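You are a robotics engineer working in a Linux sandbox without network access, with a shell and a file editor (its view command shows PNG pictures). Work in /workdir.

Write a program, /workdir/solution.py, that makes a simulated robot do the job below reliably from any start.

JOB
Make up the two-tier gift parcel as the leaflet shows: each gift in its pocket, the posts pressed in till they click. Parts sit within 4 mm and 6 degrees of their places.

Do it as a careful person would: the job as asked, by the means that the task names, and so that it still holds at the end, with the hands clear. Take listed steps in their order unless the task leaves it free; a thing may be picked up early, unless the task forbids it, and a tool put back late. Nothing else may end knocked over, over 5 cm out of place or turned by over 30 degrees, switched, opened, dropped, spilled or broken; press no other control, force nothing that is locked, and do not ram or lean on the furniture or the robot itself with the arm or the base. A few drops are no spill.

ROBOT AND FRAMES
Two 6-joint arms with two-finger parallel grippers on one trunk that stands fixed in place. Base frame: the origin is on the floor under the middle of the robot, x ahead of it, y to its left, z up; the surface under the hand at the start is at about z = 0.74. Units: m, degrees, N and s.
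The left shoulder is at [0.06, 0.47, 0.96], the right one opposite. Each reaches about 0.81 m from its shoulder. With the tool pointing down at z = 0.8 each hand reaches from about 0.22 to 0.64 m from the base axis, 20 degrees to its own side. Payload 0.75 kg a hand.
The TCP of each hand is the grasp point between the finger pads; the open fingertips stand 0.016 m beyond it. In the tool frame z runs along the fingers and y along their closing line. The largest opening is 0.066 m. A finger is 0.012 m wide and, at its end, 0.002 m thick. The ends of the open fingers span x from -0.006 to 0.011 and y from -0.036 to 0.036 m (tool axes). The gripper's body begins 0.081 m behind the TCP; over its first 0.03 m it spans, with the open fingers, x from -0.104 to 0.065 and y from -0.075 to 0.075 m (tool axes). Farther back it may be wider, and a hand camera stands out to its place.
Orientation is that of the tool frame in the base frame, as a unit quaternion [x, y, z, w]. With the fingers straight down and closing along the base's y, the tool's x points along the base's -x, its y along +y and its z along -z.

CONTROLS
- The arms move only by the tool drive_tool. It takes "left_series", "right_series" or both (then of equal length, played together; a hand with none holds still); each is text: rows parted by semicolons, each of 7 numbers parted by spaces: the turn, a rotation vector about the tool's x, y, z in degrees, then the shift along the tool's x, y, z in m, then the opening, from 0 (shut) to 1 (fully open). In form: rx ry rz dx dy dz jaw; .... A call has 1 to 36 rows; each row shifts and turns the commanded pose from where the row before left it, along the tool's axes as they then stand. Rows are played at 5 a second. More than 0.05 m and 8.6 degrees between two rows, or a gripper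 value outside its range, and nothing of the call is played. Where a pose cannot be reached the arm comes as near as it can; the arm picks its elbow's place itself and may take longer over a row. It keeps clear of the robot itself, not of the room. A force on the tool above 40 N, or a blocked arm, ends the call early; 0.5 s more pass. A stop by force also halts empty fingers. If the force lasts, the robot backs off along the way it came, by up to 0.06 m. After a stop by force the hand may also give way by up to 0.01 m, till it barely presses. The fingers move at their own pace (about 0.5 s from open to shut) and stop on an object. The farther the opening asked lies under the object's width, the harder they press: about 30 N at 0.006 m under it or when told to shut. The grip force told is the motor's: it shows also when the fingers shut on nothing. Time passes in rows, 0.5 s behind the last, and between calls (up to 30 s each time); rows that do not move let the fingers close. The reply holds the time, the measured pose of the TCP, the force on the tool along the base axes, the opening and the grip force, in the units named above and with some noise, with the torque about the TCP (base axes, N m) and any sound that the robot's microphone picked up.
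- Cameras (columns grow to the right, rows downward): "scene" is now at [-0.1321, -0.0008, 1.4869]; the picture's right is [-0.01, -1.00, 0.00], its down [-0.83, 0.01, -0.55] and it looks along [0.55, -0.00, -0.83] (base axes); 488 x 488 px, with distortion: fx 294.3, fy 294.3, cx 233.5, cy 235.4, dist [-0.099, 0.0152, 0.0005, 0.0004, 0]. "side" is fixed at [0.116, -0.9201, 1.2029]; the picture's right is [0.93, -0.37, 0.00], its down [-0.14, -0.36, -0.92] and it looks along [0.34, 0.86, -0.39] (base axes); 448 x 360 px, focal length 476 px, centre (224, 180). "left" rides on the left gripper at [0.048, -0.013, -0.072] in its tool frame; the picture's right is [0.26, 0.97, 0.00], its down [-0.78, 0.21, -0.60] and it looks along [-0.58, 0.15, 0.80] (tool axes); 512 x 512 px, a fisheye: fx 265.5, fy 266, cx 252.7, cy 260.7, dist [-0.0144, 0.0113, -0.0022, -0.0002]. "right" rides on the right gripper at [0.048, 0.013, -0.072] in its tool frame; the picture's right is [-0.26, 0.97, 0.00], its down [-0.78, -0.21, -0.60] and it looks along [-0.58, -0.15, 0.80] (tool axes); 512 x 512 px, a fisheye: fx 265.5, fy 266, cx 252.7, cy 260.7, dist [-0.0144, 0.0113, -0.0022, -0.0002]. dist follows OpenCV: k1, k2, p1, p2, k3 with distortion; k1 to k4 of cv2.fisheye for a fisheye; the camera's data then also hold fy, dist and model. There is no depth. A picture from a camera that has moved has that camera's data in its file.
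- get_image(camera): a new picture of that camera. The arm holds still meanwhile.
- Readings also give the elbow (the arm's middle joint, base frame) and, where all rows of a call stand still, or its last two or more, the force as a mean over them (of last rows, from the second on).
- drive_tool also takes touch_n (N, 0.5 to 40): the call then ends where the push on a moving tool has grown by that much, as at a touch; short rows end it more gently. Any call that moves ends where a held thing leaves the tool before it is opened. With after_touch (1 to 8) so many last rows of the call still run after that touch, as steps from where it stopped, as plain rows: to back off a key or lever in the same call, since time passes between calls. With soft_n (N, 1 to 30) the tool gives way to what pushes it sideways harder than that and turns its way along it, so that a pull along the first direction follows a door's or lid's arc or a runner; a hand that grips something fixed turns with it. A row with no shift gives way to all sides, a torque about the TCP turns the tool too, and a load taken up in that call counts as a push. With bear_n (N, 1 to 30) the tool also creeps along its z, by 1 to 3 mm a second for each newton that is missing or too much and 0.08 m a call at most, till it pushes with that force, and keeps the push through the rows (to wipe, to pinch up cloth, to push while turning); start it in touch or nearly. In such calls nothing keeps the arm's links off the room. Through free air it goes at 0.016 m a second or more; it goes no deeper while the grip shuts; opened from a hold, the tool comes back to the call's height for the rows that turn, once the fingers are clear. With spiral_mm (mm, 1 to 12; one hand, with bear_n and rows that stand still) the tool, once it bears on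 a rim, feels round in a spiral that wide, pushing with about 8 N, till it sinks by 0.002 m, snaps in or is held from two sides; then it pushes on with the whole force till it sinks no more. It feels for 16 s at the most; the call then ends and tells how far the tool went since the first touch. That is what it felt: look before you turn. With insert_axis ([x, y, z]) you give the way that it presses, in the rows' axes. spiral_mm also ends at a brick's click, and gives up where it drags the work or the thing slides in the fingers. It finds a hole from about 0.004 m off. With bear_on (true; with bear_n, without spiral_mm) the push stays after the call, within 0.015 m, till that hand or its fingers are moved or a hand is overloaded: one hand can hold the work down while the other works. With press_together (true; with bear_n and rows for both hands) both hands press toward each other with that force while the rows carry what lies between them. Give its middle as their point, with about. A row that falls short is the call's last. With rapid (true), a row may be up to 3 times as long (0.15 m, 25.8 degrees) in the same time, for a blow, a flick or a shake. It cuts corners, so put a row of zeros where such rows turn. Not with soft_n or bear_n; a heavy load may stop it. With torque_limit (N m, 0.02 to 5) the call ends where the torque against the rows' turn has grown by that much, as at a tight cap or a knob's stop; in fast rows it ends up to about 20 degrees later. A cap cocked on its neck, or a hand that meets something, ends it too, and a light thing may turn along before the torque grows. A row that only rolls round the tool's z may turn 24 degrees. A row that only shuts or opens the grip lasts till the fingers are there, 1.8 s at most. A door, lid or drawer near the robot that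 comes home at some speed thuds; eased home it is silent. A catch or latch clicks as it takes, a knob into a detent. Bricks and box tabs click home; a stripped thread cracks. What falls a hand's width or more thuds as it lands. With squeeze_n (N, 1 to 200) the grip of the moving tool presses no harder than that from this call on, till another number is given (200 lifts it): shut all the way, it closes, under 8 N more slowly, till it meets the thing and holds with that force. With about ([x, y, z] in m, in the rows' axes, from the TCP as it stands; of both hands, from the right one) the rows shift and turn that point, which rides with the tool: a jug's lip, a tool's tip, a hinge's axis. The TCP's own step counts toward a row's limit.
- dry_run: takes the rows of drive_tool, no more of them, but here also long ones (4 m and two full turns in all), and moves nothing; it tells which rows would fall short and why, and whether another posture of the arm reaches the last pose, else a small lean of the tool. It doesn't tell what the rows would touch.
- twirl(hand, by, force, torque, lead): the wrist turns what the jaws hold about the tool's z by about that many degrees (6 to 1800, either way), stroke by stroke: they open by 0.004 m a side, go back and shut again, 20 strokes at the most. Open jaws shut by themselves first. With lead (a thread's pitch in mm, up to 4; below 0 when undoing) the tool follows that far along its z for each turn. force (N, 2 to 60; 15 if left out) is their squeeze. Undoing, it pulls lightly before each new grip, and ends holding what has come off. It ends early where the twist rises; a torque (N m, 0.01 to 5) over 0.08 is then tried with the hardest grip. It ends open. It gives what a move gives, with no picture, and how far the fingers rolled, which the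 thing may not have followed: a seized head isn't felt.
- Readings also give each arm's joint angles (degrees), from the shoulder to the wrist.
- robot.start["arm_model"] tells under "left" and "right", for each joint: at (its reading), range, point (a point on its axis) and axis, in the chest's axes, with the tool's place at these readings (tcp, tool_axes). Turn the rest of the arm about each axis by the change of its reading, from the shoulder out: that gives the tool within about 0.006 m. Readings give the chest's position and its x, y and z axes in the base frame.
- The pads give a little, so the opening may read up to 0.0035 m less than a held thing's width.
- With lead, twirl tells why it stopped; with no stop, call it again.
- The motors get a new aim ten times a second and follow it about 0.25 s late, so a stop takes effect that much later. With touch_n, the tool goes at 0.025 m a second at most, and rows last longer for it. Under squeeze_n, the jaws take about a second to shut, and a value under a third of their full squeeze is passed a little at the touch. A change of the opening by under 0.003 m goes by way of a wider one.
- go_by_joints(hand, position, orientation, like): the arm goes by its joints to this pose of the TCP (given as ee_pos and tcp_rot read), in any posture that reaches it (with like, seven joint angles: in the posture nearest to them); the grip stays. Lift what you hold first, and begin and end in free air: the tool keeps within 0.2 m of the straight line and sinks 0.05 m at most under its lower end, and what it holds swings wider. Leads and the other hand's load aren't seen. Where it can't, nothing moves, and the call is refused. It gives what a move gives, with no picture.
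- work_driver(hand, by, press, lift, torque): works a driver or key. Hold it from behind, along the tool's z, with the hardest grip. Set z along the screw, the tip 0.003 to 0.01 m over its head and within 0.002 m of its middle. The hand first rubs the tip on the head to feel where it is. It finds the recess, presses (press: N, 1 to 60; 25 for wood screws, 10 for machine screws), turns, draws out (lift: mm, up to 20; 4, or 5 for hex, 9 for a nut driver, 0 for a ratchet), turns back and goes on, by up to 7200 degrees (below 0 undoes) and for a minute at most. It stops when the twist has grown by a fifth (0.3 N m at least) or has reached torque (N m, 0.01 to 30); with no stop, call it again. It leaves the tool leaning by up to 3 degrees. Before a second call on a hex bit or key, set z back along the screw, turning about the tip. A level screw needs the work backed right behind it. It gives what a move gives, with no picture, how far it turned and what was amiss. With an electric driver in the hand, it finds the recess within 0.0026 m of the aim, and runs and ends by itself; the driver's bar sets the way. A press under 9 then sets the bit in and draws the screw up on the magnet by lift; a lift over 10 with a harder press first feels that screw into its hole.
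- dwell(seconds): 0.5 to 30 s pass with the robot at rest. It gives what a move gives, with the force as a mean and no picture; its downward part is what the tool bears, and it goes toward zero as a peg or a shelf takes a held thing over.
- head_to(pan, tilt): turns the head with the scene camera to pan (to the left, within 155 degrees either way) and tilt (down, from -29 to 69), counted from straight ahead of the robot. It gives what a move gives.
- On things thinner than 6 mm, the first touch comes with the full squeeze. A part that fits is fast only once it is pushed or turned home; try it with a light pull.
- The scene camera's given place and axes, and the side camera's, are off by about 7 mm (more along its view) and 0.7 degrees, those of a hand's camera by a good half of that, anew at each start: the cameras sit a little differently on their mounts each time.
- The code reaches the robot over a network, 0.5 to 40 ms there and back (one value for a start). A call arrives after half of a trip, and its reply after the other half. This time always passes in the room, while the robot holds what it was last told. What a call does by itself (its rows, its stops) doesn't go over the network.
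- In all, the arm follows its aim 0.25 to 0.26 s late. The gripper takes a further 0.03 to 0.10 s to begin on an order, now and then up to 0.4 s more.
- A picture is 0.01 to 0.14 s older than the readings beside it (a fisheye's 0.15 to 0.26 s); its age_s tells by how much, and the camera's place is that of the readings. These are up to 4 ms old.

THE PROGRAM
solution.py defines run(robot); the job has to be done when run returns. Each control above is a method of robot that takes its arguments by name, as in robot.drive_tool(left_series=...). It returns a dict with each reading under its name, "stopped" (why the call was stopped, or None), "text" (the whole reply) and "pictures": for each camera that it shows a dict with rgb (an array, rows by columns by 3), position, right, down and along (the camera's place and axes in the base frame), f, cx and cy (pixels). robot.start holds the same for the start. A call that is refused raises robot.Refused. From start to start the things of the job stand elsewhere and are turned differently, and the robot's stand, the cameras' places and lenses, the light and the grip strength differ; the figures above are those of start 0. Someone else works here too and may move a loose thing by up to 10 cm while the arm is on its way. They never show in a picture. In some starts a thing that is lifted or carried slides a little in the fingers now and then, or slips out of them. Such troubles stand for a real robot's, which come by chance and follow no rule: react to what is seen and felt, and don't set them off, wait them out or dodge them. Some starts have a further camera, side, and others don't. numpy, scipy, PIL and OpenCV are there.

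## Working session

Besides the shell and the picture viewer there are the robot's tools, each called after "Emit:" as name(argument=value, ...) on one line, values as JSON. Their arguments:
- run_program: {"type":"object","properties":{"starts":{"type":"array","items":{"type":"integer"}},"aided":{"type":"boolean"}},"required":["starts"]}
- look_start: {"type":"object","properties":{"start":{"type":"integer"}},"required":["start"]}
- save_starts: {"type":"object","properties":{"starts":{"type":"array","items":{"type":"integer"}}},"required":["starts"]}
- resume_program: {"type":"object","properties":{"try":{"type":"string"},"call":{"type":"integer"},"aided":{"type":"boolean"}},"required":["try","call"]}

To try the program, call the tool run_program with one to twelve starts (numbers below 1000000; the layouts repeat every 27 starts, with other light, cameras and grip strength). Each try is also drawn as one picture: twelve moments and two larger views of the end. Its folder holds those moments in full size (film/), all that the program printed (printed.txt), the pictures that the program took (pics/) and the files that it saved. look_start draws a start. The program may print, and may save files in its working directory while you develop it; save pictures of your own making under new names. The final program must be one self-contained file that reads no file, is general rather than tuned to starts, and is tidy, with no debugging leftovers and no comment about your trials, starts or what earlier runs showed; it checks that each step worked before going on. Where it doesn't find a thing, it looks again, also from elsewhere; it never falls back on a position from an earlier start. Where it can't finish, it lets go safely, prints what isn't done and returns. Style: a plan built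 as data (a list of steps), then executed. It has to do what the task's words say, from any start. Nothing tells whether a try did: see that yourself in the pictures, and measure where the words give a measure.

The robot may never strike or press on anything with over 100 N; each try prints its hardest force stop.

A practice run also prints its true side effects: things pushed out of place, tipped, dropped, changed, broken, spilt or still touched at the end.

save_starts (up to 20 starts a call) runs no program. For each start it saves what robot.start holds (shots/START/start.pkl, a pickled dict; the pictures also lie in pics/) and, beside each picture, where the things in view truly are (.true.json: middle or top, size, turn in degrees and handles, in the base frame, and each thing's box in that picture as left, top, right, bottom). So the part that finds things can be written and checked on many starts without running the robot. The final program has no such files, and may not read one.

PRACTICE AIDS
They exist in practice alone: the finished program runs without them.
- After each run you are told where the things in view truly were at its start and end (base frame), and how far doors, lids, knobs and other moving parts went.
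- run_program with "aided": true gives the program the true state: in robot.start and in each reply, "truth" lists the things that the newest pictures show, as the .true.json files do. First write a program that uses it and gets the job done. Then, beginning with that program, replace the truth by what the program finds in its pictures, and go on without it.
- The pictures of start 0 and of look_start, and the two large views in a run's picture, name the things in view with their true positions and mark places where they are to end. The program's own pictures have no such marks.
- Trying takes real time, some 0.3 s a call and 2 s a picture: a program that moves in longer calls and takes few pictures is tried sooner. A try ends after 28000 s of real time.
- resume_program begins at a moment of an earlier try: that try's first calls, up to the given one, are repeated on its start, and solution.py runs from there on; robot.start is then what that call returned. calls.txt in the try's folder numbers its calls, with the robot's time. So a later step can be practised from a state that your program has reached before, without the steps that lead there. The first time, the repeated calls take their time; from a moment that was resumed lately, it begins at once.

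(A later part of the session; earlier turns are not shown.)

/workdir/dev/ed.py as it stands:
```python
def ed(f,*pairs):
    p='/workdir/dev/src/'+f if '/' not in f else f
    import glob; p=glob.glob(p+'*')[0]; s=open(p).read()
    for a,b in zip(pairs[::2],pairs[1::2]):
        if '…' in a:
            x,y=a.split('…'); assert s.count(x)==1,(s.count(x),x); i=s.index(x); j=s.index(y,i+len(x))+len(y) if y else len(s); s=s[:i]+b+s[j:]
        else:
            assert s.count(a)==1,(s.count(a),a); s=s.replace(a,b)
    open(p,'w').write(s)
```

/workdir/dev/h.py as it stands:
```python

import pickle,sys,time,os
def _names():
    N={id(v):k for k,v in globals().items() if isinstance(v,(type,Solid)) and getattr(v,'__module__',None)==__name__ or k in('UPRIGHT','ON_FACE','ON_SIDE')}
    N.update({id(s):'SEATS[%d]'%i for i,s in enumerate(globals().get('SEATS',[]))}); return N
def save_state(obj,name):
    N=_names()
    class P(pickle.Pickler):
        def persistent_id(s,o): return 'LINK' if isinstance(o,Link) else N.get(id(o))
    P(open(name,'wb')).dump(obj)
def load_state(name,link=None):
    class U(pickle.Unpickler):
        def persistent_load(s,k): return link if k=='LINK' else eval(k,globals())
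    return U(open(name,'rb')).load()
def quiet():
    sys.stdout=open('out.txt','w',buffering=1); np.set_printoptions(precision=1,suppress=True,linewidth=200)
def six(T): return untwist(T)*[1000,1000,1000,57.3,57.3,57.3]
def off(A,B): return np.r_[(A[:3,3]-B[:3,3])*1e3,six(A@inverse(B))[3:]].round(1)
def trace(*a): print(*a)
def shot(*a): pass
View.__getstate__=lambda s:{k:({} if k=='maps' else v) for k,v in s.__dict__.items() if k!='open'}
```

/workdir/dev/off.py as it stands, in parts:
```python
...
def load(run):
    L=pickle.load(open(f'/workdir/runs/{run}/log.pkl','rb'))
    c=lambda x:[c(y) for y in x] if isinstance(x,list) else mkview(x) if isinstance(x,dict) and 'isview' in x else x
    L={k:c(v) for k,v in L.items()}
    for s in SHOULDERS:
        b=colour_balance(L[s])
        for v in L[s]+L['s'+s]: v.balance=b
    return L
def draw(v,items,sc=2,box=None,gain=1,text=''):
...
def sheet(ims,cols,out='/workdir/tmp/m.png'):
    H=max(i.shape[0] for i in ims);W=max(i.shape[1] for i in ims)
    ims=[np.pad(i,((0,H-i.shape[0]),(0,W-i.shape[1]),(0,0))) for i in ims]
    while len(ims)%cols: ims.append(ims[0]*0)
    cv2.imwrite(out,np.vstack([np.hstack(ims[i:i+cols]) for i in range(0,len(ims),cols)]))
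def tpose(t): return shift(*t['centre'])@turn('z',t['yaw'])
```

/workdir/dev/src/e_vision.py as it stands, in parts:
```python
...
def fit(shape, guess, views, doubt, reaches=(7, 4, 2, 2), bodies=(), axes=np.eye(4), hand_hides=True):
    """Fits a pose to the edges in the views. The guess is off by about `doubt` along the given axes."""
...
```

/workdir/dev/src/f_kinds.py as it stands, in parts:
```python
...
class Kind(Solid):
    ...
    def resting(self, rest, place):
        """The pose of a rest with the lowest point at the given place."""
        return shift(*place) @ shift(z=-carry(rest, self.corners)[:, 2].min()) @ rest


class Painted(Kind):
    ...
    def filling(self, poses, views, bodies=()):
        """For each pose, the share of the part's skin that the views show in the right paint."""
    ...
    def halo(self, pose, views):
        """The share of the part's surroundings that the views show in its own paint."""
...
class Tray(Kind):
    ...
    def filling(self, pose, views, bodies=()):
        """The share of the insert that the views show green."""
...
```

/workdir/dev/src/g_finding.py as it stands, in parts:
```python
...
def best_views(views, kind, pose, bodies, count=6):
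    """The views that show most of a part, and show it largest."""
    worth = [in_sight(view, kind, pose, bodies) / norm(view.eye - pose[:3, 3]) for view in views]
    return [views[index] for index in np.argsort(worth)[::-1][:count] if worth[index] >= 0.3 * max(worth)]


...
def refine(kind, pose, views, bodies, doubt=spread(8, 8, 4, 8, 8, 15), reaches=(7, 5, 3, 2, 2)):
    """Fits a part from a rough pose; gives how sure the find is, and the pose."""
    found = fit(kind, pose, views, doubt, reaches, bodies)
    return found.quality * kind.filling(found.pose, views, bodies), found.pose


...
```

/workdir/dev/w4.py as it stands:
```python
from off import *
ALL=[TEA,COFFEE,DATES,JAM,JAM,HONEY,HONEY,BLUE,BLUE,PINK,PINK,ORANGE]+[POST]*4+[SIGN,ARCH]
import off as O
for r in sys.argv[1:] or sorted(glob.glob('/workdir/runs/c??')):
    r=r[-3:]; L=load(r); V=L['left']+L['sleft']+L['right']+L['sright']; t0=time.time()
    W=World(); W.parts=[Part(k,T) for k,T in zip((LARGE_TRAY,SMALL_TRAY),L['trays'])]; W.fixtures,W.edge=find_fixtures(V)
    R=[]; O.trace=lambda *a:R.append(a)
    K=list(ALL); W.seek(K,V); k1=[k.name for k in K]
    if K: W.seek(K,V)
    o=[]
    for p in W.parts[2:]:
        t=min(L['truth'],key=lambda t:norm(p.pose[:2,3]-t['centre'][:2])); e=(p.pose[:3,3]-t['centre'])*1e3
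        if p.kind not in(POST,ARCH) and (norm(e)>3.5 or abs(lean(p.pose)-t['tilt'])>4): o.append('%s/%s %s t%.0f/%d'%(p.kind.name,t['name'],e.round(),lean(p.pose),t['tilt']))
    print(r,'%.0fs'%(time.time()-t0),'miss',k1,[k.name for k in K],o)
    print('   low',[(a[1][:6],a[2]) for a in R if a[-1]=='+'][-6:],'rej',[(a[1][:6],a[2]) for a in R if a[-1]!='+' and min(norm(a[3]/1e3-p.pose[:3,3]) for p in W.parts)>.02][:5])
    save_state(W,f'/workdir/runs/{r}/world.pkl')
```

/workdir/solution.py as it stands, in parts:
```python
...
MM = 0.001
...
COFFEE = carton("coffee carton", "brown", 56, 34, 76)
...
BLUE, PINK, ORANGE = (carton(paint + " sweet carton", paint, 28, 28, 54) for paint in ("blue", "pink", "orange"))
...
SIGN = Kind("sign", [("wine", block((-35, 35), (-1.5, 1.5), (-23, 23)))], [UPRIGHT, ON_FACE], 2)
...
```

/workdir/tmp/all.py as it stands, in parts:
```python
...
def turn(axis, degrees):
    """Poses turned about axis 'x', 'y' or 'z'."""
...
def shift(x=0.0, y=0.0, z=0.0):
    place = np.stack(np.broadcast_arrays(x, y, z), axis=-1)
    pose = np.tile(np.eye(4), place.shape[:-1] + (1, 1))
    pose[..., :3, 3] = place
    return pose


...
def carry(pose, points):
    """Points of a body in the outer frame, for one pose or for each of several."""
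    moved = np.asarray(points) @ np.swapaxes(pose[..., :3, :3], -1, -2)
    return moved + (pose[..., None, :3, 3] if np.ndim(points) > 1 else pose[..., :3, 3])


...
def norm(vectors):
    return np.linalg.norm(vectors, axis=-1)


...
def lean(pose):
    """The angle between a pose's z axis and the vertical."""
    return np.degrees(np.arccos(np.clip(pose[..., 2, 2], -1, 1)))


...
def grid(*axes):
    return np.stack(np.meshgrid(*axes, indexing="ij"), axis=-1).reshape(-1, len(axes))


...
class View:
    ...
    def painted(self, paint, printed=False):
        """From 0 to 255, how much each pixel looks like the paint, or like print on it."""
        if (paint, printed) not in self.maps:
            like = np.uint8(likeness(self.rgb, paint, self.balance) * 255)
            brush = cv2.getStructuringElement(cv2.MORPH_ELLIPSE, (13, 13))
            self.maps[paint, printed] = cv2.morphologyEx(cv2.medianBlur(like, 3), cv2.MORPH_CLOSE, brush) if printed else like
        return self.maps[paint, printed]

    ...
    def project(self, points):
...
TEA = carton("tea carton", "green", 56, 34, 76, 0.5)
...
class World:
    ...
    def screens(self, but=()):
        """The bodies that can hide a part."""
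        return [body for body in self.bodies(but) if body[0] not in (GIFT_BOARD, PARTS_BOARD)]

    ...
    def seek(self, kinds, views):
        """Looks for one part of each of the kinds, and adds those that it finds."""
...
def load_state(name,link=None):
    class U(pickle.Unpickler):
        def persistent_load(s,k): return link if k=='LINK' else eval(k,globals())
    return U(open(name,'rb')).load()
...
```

```bash
cd /workdir/dev
python3 - <<'E'
from ed import ed
ed('g_','''    x, y, yaw = grid(np.arange(-12, 13, 4) * MM…key=first, default=(0.0, None))
''','''    steps = np.linspace(-0.5, 0.5, 7) * min(norm(kind.corners[:, :2]).max() + 0.008, 0.05)
    x, y, yaw = grid(steps, steps, np.arange(0, 360, 15)).T
    guesses = []
    for rest in kind.rests:
        chosen = yaw < (360 / (kind.turns or 360) if abs(rest[2, 2]) > 0.5 else 180 if kind.seal else 360)
        poses = shift(*place) @ shift(x[chosen], y[chosen]) @ turn("z", yaw[chosen]) @ kind.resting(rest, (0, 0, 0))
        scores = kind.filling(poses, views)
        guesses.append((scores.max(), poses[scores.argmax()]))
    guesses += [climb(kind, pose, views) for score, pose in guesses if score > 0.25]
    floor = max(0.4, max(guesses, key=first)[0] - 0.15)
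    sureness, pose = max([refine(kind, pose, views, bodies) for score, pose in guesses if score > floor],
                         key=first, default=(0.0, None))
''','def examine(','''def climb(kind, pose, views):
    """Shifts and tips a resting part till it best fills its paint; gives that filling and the pose."""
    ground = carry(pose, kind.corners)[:, 2].min()
    for scale in (1, 1, 0.7, 0.5, 0.3):
        x, y, rx, ry, rz = (scale * np.r_[np.zeros((1, 5)), np.random.randn(90, 5)] * [4 * MM, 4 * MM, 7, 7, 8]).T
        poses = shift(*pose[:3, 3]) @ shift(x, y) @ turn("x", rx) @ turn("y", ry) @ turn("z", rz) @ shift(*-pose[:3, 3]) @ pose
        poses[:, 2, 3] += ground - carry(poses, kind.corners)[..., 2].min(1)
        scores = kind.filling(poses, views)
        pose = poses[scores.argmax()]
    return scores.max(), pose


def examine(''',
'''    return found.quality * kind.filling(found.pose, views, bodies), found.pose
''','''    check = fit(kind, found.pose, views, doubt * 1e-3, (5,), bodies)
    return check.quality * kind.filling(found.pose, views, bodies), found.pose
''')
ed('e_','cv2.medianBlur(like, 3)','cv2.morphologyEx(like, cv2.MORPH_OPEN, np.ones((3, 3)))','abs(left) < 1.0','abs(left) < 1.2')
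ed('f_','[((54, 136), (0.2, 0.58), (0.1, 1.1), 1), ((60, 128), (0.25, 0.8), (0.1, 1.1), 1)]','[((54, 132), (0.2, 0.56), (0.1, 1.1), 1), ((60, 118), (0.25, 0.7), (0.1, 1.1), 1)]')
E
cat >> w4.py <<'E'
    for t in L['truth']:
        d=min(norm(p.pose[:2,3]-t['centre'][:2]) for p in W.parts)
        if d>.007 and ('carton' in t['name'] or 'jar' in t['name'] or 'sign' in t['name']):
            k=COFFEE if 'coffee' in t['name'] else SIGN if 'sign' in t['name'] else BLUE
            ims=[]
            for v in best_views(V,k,tpose(t),W.screens(),3):
                u=np.clip(v.project(tpose(t)[:3,3]),60,450).astype(int); box=(u[0]-60,u[1]-60,u[0]+60,u[1]+60)
                w=copy.copy(v); w.rgb=np.dstack([v.painted(k.paints[0],True)]+[v.painted(k.paints[0])]*2)
                ims+=[draw(v,[(p.kind,p.pose) for p in W.parts[2:]],1.6,box,1.2,r),draw(w,[],1.6,box)]
            sheet(ims,6,f'/workdir/tmp/f_{r}_{t["centre"][0]}.png')
E
cat > w4.sh <<'E'
rm -f ../tmp/f_*.png; python3 w4.py c27 c29 c39 c40 > /tmp/a & python3 w4.py c46 c50 c52 c53; wait; cat /tmp/a
python3 -c "
import cv2,glob,numpy as np
F=glob.glob('/workdir/tmp/f_*.png'); print(len(F)); F and cv2.imwrite('/workdir/tmp/m.png',np.vstack([cv2.imread(f) for f in F[:5]]))"
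E
sh w4.sh
```

```text
c46 30s miss [] [] []
   low [('post', '0.65'), ('pink s', '0.63'), ('honey ', '0.59'), ('honey ', '0.54'), ('jam ja', '0.48'), ('jam ja', '0.39')] rej [('tea ca', '0.38'), ('tea ca', '0.35'), ('tea ca', '0.35'), ('pink s', '0.24'), ('blue s', '0.22')]
c50 35s miss ['coffee carton'] ['coffee carton'] ['pink sweet carton/sweet carton [-2.  0. -5.] t3/0', 'honey jar/small honey jar [ 1. -3. -1.] t13/0', 'blue sweet carton/greeting sign [ 293. -221.   -8.] t82/0']
   low [('honey ', '0.53'), ('arch', '0.49'), ('pink s', '0.41'), ('jam ja', '0.37'), ('honey ', '0.35'), ('blue s', '0.31')] rej [('tea ca', '0.38'), ('tea ca', '0.34'), ('pink s', '0.26'), ('blue s', '0.25'), ('blue s', '0.25')]
c52 31s miss [] [] ['jam jar/small jam jar [-0. -2.  1.] t6/0']
   low [('pink s', '0.49'), ('honey ', '0.48'), ('jam ja', '0.47'), ('jam ja', '0.47'), ('coffee', '0.41'), ('blue s', '0.32')] rej [('tea ca', '0.49'), ('tea ca', '0.43'), ('tea ca', '0.31'), ('blue s', '0.27'), ('pink s', '0.19')]
c53 37s miss ['sign'] ['sign'] []
   low [('tea ca', '0.63'), ('orange', '0.62'), ('honey ', '0.49'), ('jam ja', '0.48'), ('jam ja', '0.47'), ('honey ', '0.46')] rej [('tea ca', '0.42'), ('tea ca', '0.41'), ('pink s', '0.20'), ('pink s', '0.17'), ('blue s', '0.16')]
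c27 34s miss ['coffee carton'] [] ['tea carton/tea carton [-3.  1. -1.] t1/0', 'pink sweet carton/sweet carton [-4.  1. -0.] t2/0', 'jam jar/small jam jar [-3. -1. -0.] t5/0', 'orange sweet carton/sweet carton [-4.  0. -2.] t90/90', 'coffee carton/coffee carton [-3.  2. -2.] t0/0']
   low [('arch', '0.55'), ('jam ja', '0.51'), ('jam ja', '0.46'), ('orange', '0.45'), ('blue s', '0.43'), ('coffee', '0.56')] rej [('tea ca', '0.41'), ('tea ca', '0.38'), ('tea ca', '0.37'), ('blue s', '0.27'), ('blue s', '0.24')]
c29 29s miss [] [] ['pink sweet carton/sweet carton [ 3.  1. -2.] t1/0', 'blue sweet carton/sweet carton [ 3. -0. -2.] t57/50']
   low [('honey ', '0.54'), ('coffee', '0.44'), ('orange', '0.43'), ('jam ja', '0.41'), ('jam ja', '0.40'), ('blue s', '0.34')] rej [('tea ca', '0.38'), ('tea ca', '0.33'), ('pink s', '0.24'), ('tea ca', '0.22'), ('pink s', '0.21')]
c39 35s miss ['blue sweet carton'] [] ['pink sweet carton/sweet carton [ 1.  1. -2.] t4/0']
   low [('blue s', '0.55'), ('honey ', '0.52'), ('coffee', '0.47'), ('jam ja', '0.43'), ('jam ja', '0.40'), ('blue s', '0.63')] rej [('tea ca', '0.29'), ('blue s', '0.28'), ('tea ca', '0.26'), ('tea ca', '0.25'), ('blue s', '0.22')]
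c40 39s miss ['coffee carton'] [] ['blue sweet carton/sweet carton [ 3.  1. -3.] t89/90', 'coffee carton/coffee carton [ 2.  1. -5.] t97/90']
   low [('honey ', '0.52'), ('pink s', '0.50'), ('jam ja', '0.49'), ('tea ca', '0.49'), ('honey ', '0.49'), ('coffee', '0.46')] rej [('tea ca', '0.39'), ('blue s', '0.30'), ('tea ca', '0.29'), ('tea ca', '0.26'), ('date c', '0.21')]
3
```

View /workdir/tmp/m.png

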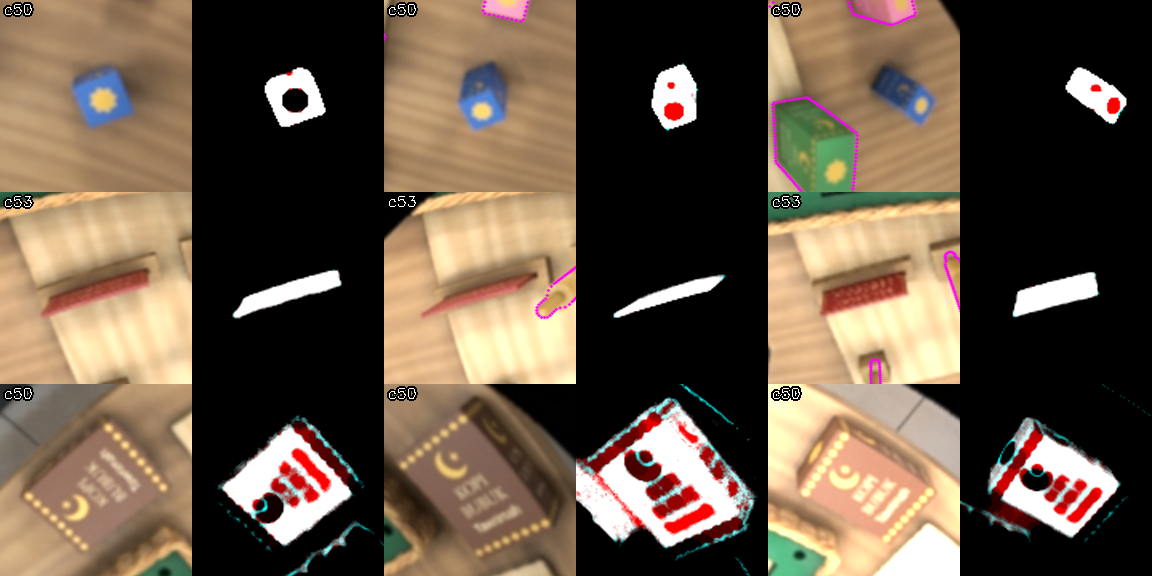

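```bash
cd /workdir/dev
cat > w8.py <<'E'
from off import *
import off as O
for r,k in(('c50',BLUE),('c50',COFFEE),('c53',SIGN),('c52',TEA)):
    L=load(r); V=L['left']+L['sleft']+L['right']+L['sright']; W=load_state(f'/workdir/runs/{r}/world.pkl'); W.parts=W.parts[:2]
    print(r,[t['centre'] for t in L['truth'] if k.name.split()[0] in t['name']]); ex=examine; rf=refine
    def e2(kind,p,v,b): print('\n  ',(p*1e3).round(),end=' '); return ex(kind,p,v,b)
    def r2(kind,T,v,b): s,P=rf(kind,T,v,b); print('[t%.0f f%.2f>t%.0f f%.2f s%.2f h%.2f]'%(lean(T),kind.filling(T,v),lean(P),kind.filling(P,v,b),s,kind.halo(P,v)),end=''); return s,P
    O.examine=e2; O.refine=r2; O.trace=lambda *a:0; W.seek([k]*(1+(k is BLUE)),V); print()
E
python3 w8.py | cut -c1-190
```

```text
c50 []

   [634. 162. 748.] [t0 f0.82>t0 f0.77 s0.63 h0.00][t90 f0.71>t94 f0.74 s0.23 h0.03][t4 f0.86>t0 f0.76 s0.62 h0.00][t92 f0.80>t97 f0.75 s0.24 h0.03]
   [430. 474. 740.] [t0 f0.47>t0 f0.48 s0.25 h0.00][t3 f0.50>t1 f0.48 s0.24 h0.00][t119 f0.45>t123 f0.42 s0.12 h0.02]
   [ 736. -600.  740.] [t0 f0.95>t13 f0.93 s0.35 h0.36][t90 f0.84>t104 f0.72 s0.37 h0.24][t21 f0.97>t28 f0.90 s0.39 h0.53][t63 f0.97>t72 f0.91 s0.28 h0.55]
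   [664. 168. 740.] [t0 f0.72>t0 f0.74 s0.60 h0.00][t21 f0.86>t0 f0.74 s0.59 h0.00][t110 f0.78>t105 f0.72 s0.20 h0.02]
   [454. 492. 740.] [t0 f0.48>t0 f0.48 s0.25 h0.00][t2 f0.50>t0 f0.48 s0.25 h0.00][t113 f0.43>t120 f0.44 s0.13 h0.02]
   [ 784. -684.  740.] [t90 f0.86>t95 f0.86 s0.47 h0.23][t107 f1.00>t114 f0.98 s0.39 h0.47]
   [ 742. -570.  740.] [t0 f0.75>t11 f0.78 s0.26 h0.28][t19 f0.90>t23 f0.90 s0.28 h0.37][t105 f0.90>t101 f0.90 s0.35 h0.45]
c50 [[0.319, 0.063, 0.757]]

   [334.  78. 740.] [t0 f0.70>t6 f0.71 s0.13 h0.11][t90 f0.58>t101 f0.60 s0.19 h0.03][t90 f0.61>t88 f0.54 s0.09 h0.07][t2 f0.71>t9 f0.66 s0.16 h0.13][t88 f0.64>t91 f0.62 s0.23 h0.03][t109 f0
   [304.  78. 740.] [t0 f0.66>t2 f0.65 s0.13 h0.05][t90 f0.65>t90 f0.66 s0.23 h0.03][t90 f0.63>t95 f0.66 s0.14 h0.08][t11 f0.71>t10 f0.66 s0.14 h0.08][t88 f0.72>t87 f0.66 s0.25 h0.02][t90 f0
   [340.  48. 740.] [t0 f0.70>t9 f0.72 s0.18 h0.09][t90 f0.61>t89 f0.63 s0.22 h0.04][t90 f0.57>t90 f0.58 s0.13 h0.07][t3 f0.71>t9 f0.72 s0.19 h0.09][t92 f0.66>t91 f0.66 s0.24 h0.04][t77 f0.6
   [304.  48. 740.] [t0 f0.66>t4 f0.64 s0.10 h0.08][t90 f0.66>t82 f0.65 s0.21 h0.02][t90 f0.58>t90 f0.63 s0.13 h0.05][t2 f0.69>t10 f0.62 s0.18 h0.10][t91 f0.66>t81 f0.65 s0.21 h0.02][t90 f0.
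   [ 628. -750.  740.] [t90 f0.63>t91 f0.65 s0.11 h0.35][t46 f0.77>t28 f0.64 s0.17 h0.30][t122 f0.76>t134 f0.59 s0.16 h0.27][t74 f0.76>t73 f0.63 s0.15 h0.37]
   [ 676. -750.  740.] [t0 f0.52>t9 f0.49 s0.08 h0.27][t90 f0.52>t81 f0.42 s0.09 h0.27][t20 f0.62>t21 f0.45 s0.08 h0.24][t124 f0.64>t152 f0.56 s0.09 h0.23][t60 f0.63>t51 f0.56 s0.06 h0.29]
c53 [[0.461, -0.494, 0.771]]

   [ 658. -210.  764.] 
   [ 658. -168.  767.] 
   [460. 240. 748.] 
   [ 712. -474.  740.] [t79 f0.47>t63 f0.35 s0.11 h0.15]
   [268.  90. 740.] 
   [ 712. -522.  740.] [t79 f0.48>t60 f0.33 s0.14 h0.10]
c52 [[0.537, 0.102, 0.786]]

   [532.  96. 748.] [t0 f0.96>t0 f0.92 s0.85 h0.01][t2 f0.97>t0 f0.92 s0.85 h0.01]
   [550. 120. 748.] [t0 f0.83>t0 f0.91 s0.84 h0.00][t5 f0.95>t0 f0.91 s0.84 h0.00]
   [ 664. -240.  768.] [t90 f0.84>t101 f0.96 s0.43 h0.05][t43 f0.83>t36 f0.81 s0.25 h0.17][t90 f0.88>t80 f0.72 s0.56 h0.08]
   [ 658. -288.  765.] [t90 f0.79>t90 f0.74 s0.31 h0.00][t34 f0.70>t33 f0.78 s0.28 h0.19][t90 f0.84>t90 f0.74 s0.32 h0.00]
   [ 652. -240.  740.] [t44 f0.93>t46 f0.81 s0.28 h0.07][t106 f0.96>t97 f0.94 s0.52 h0.04][t102 f0.97>t110 f0.81 s0.35 h0.00]
   [556.  78. 748.] [t0 f0.81>t0 f0.77 s0.37 h0.11][t90 f0.72>t83 f0.75 s0.32 h0.04][t90 f0.75>t90 f0.71 s0.22 h0.01][t14 f0.82>t20 f0.77 s0.23 h0.09][t108 f0.84>t92 f0.78 s0.32 h0.03][t82 f
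```

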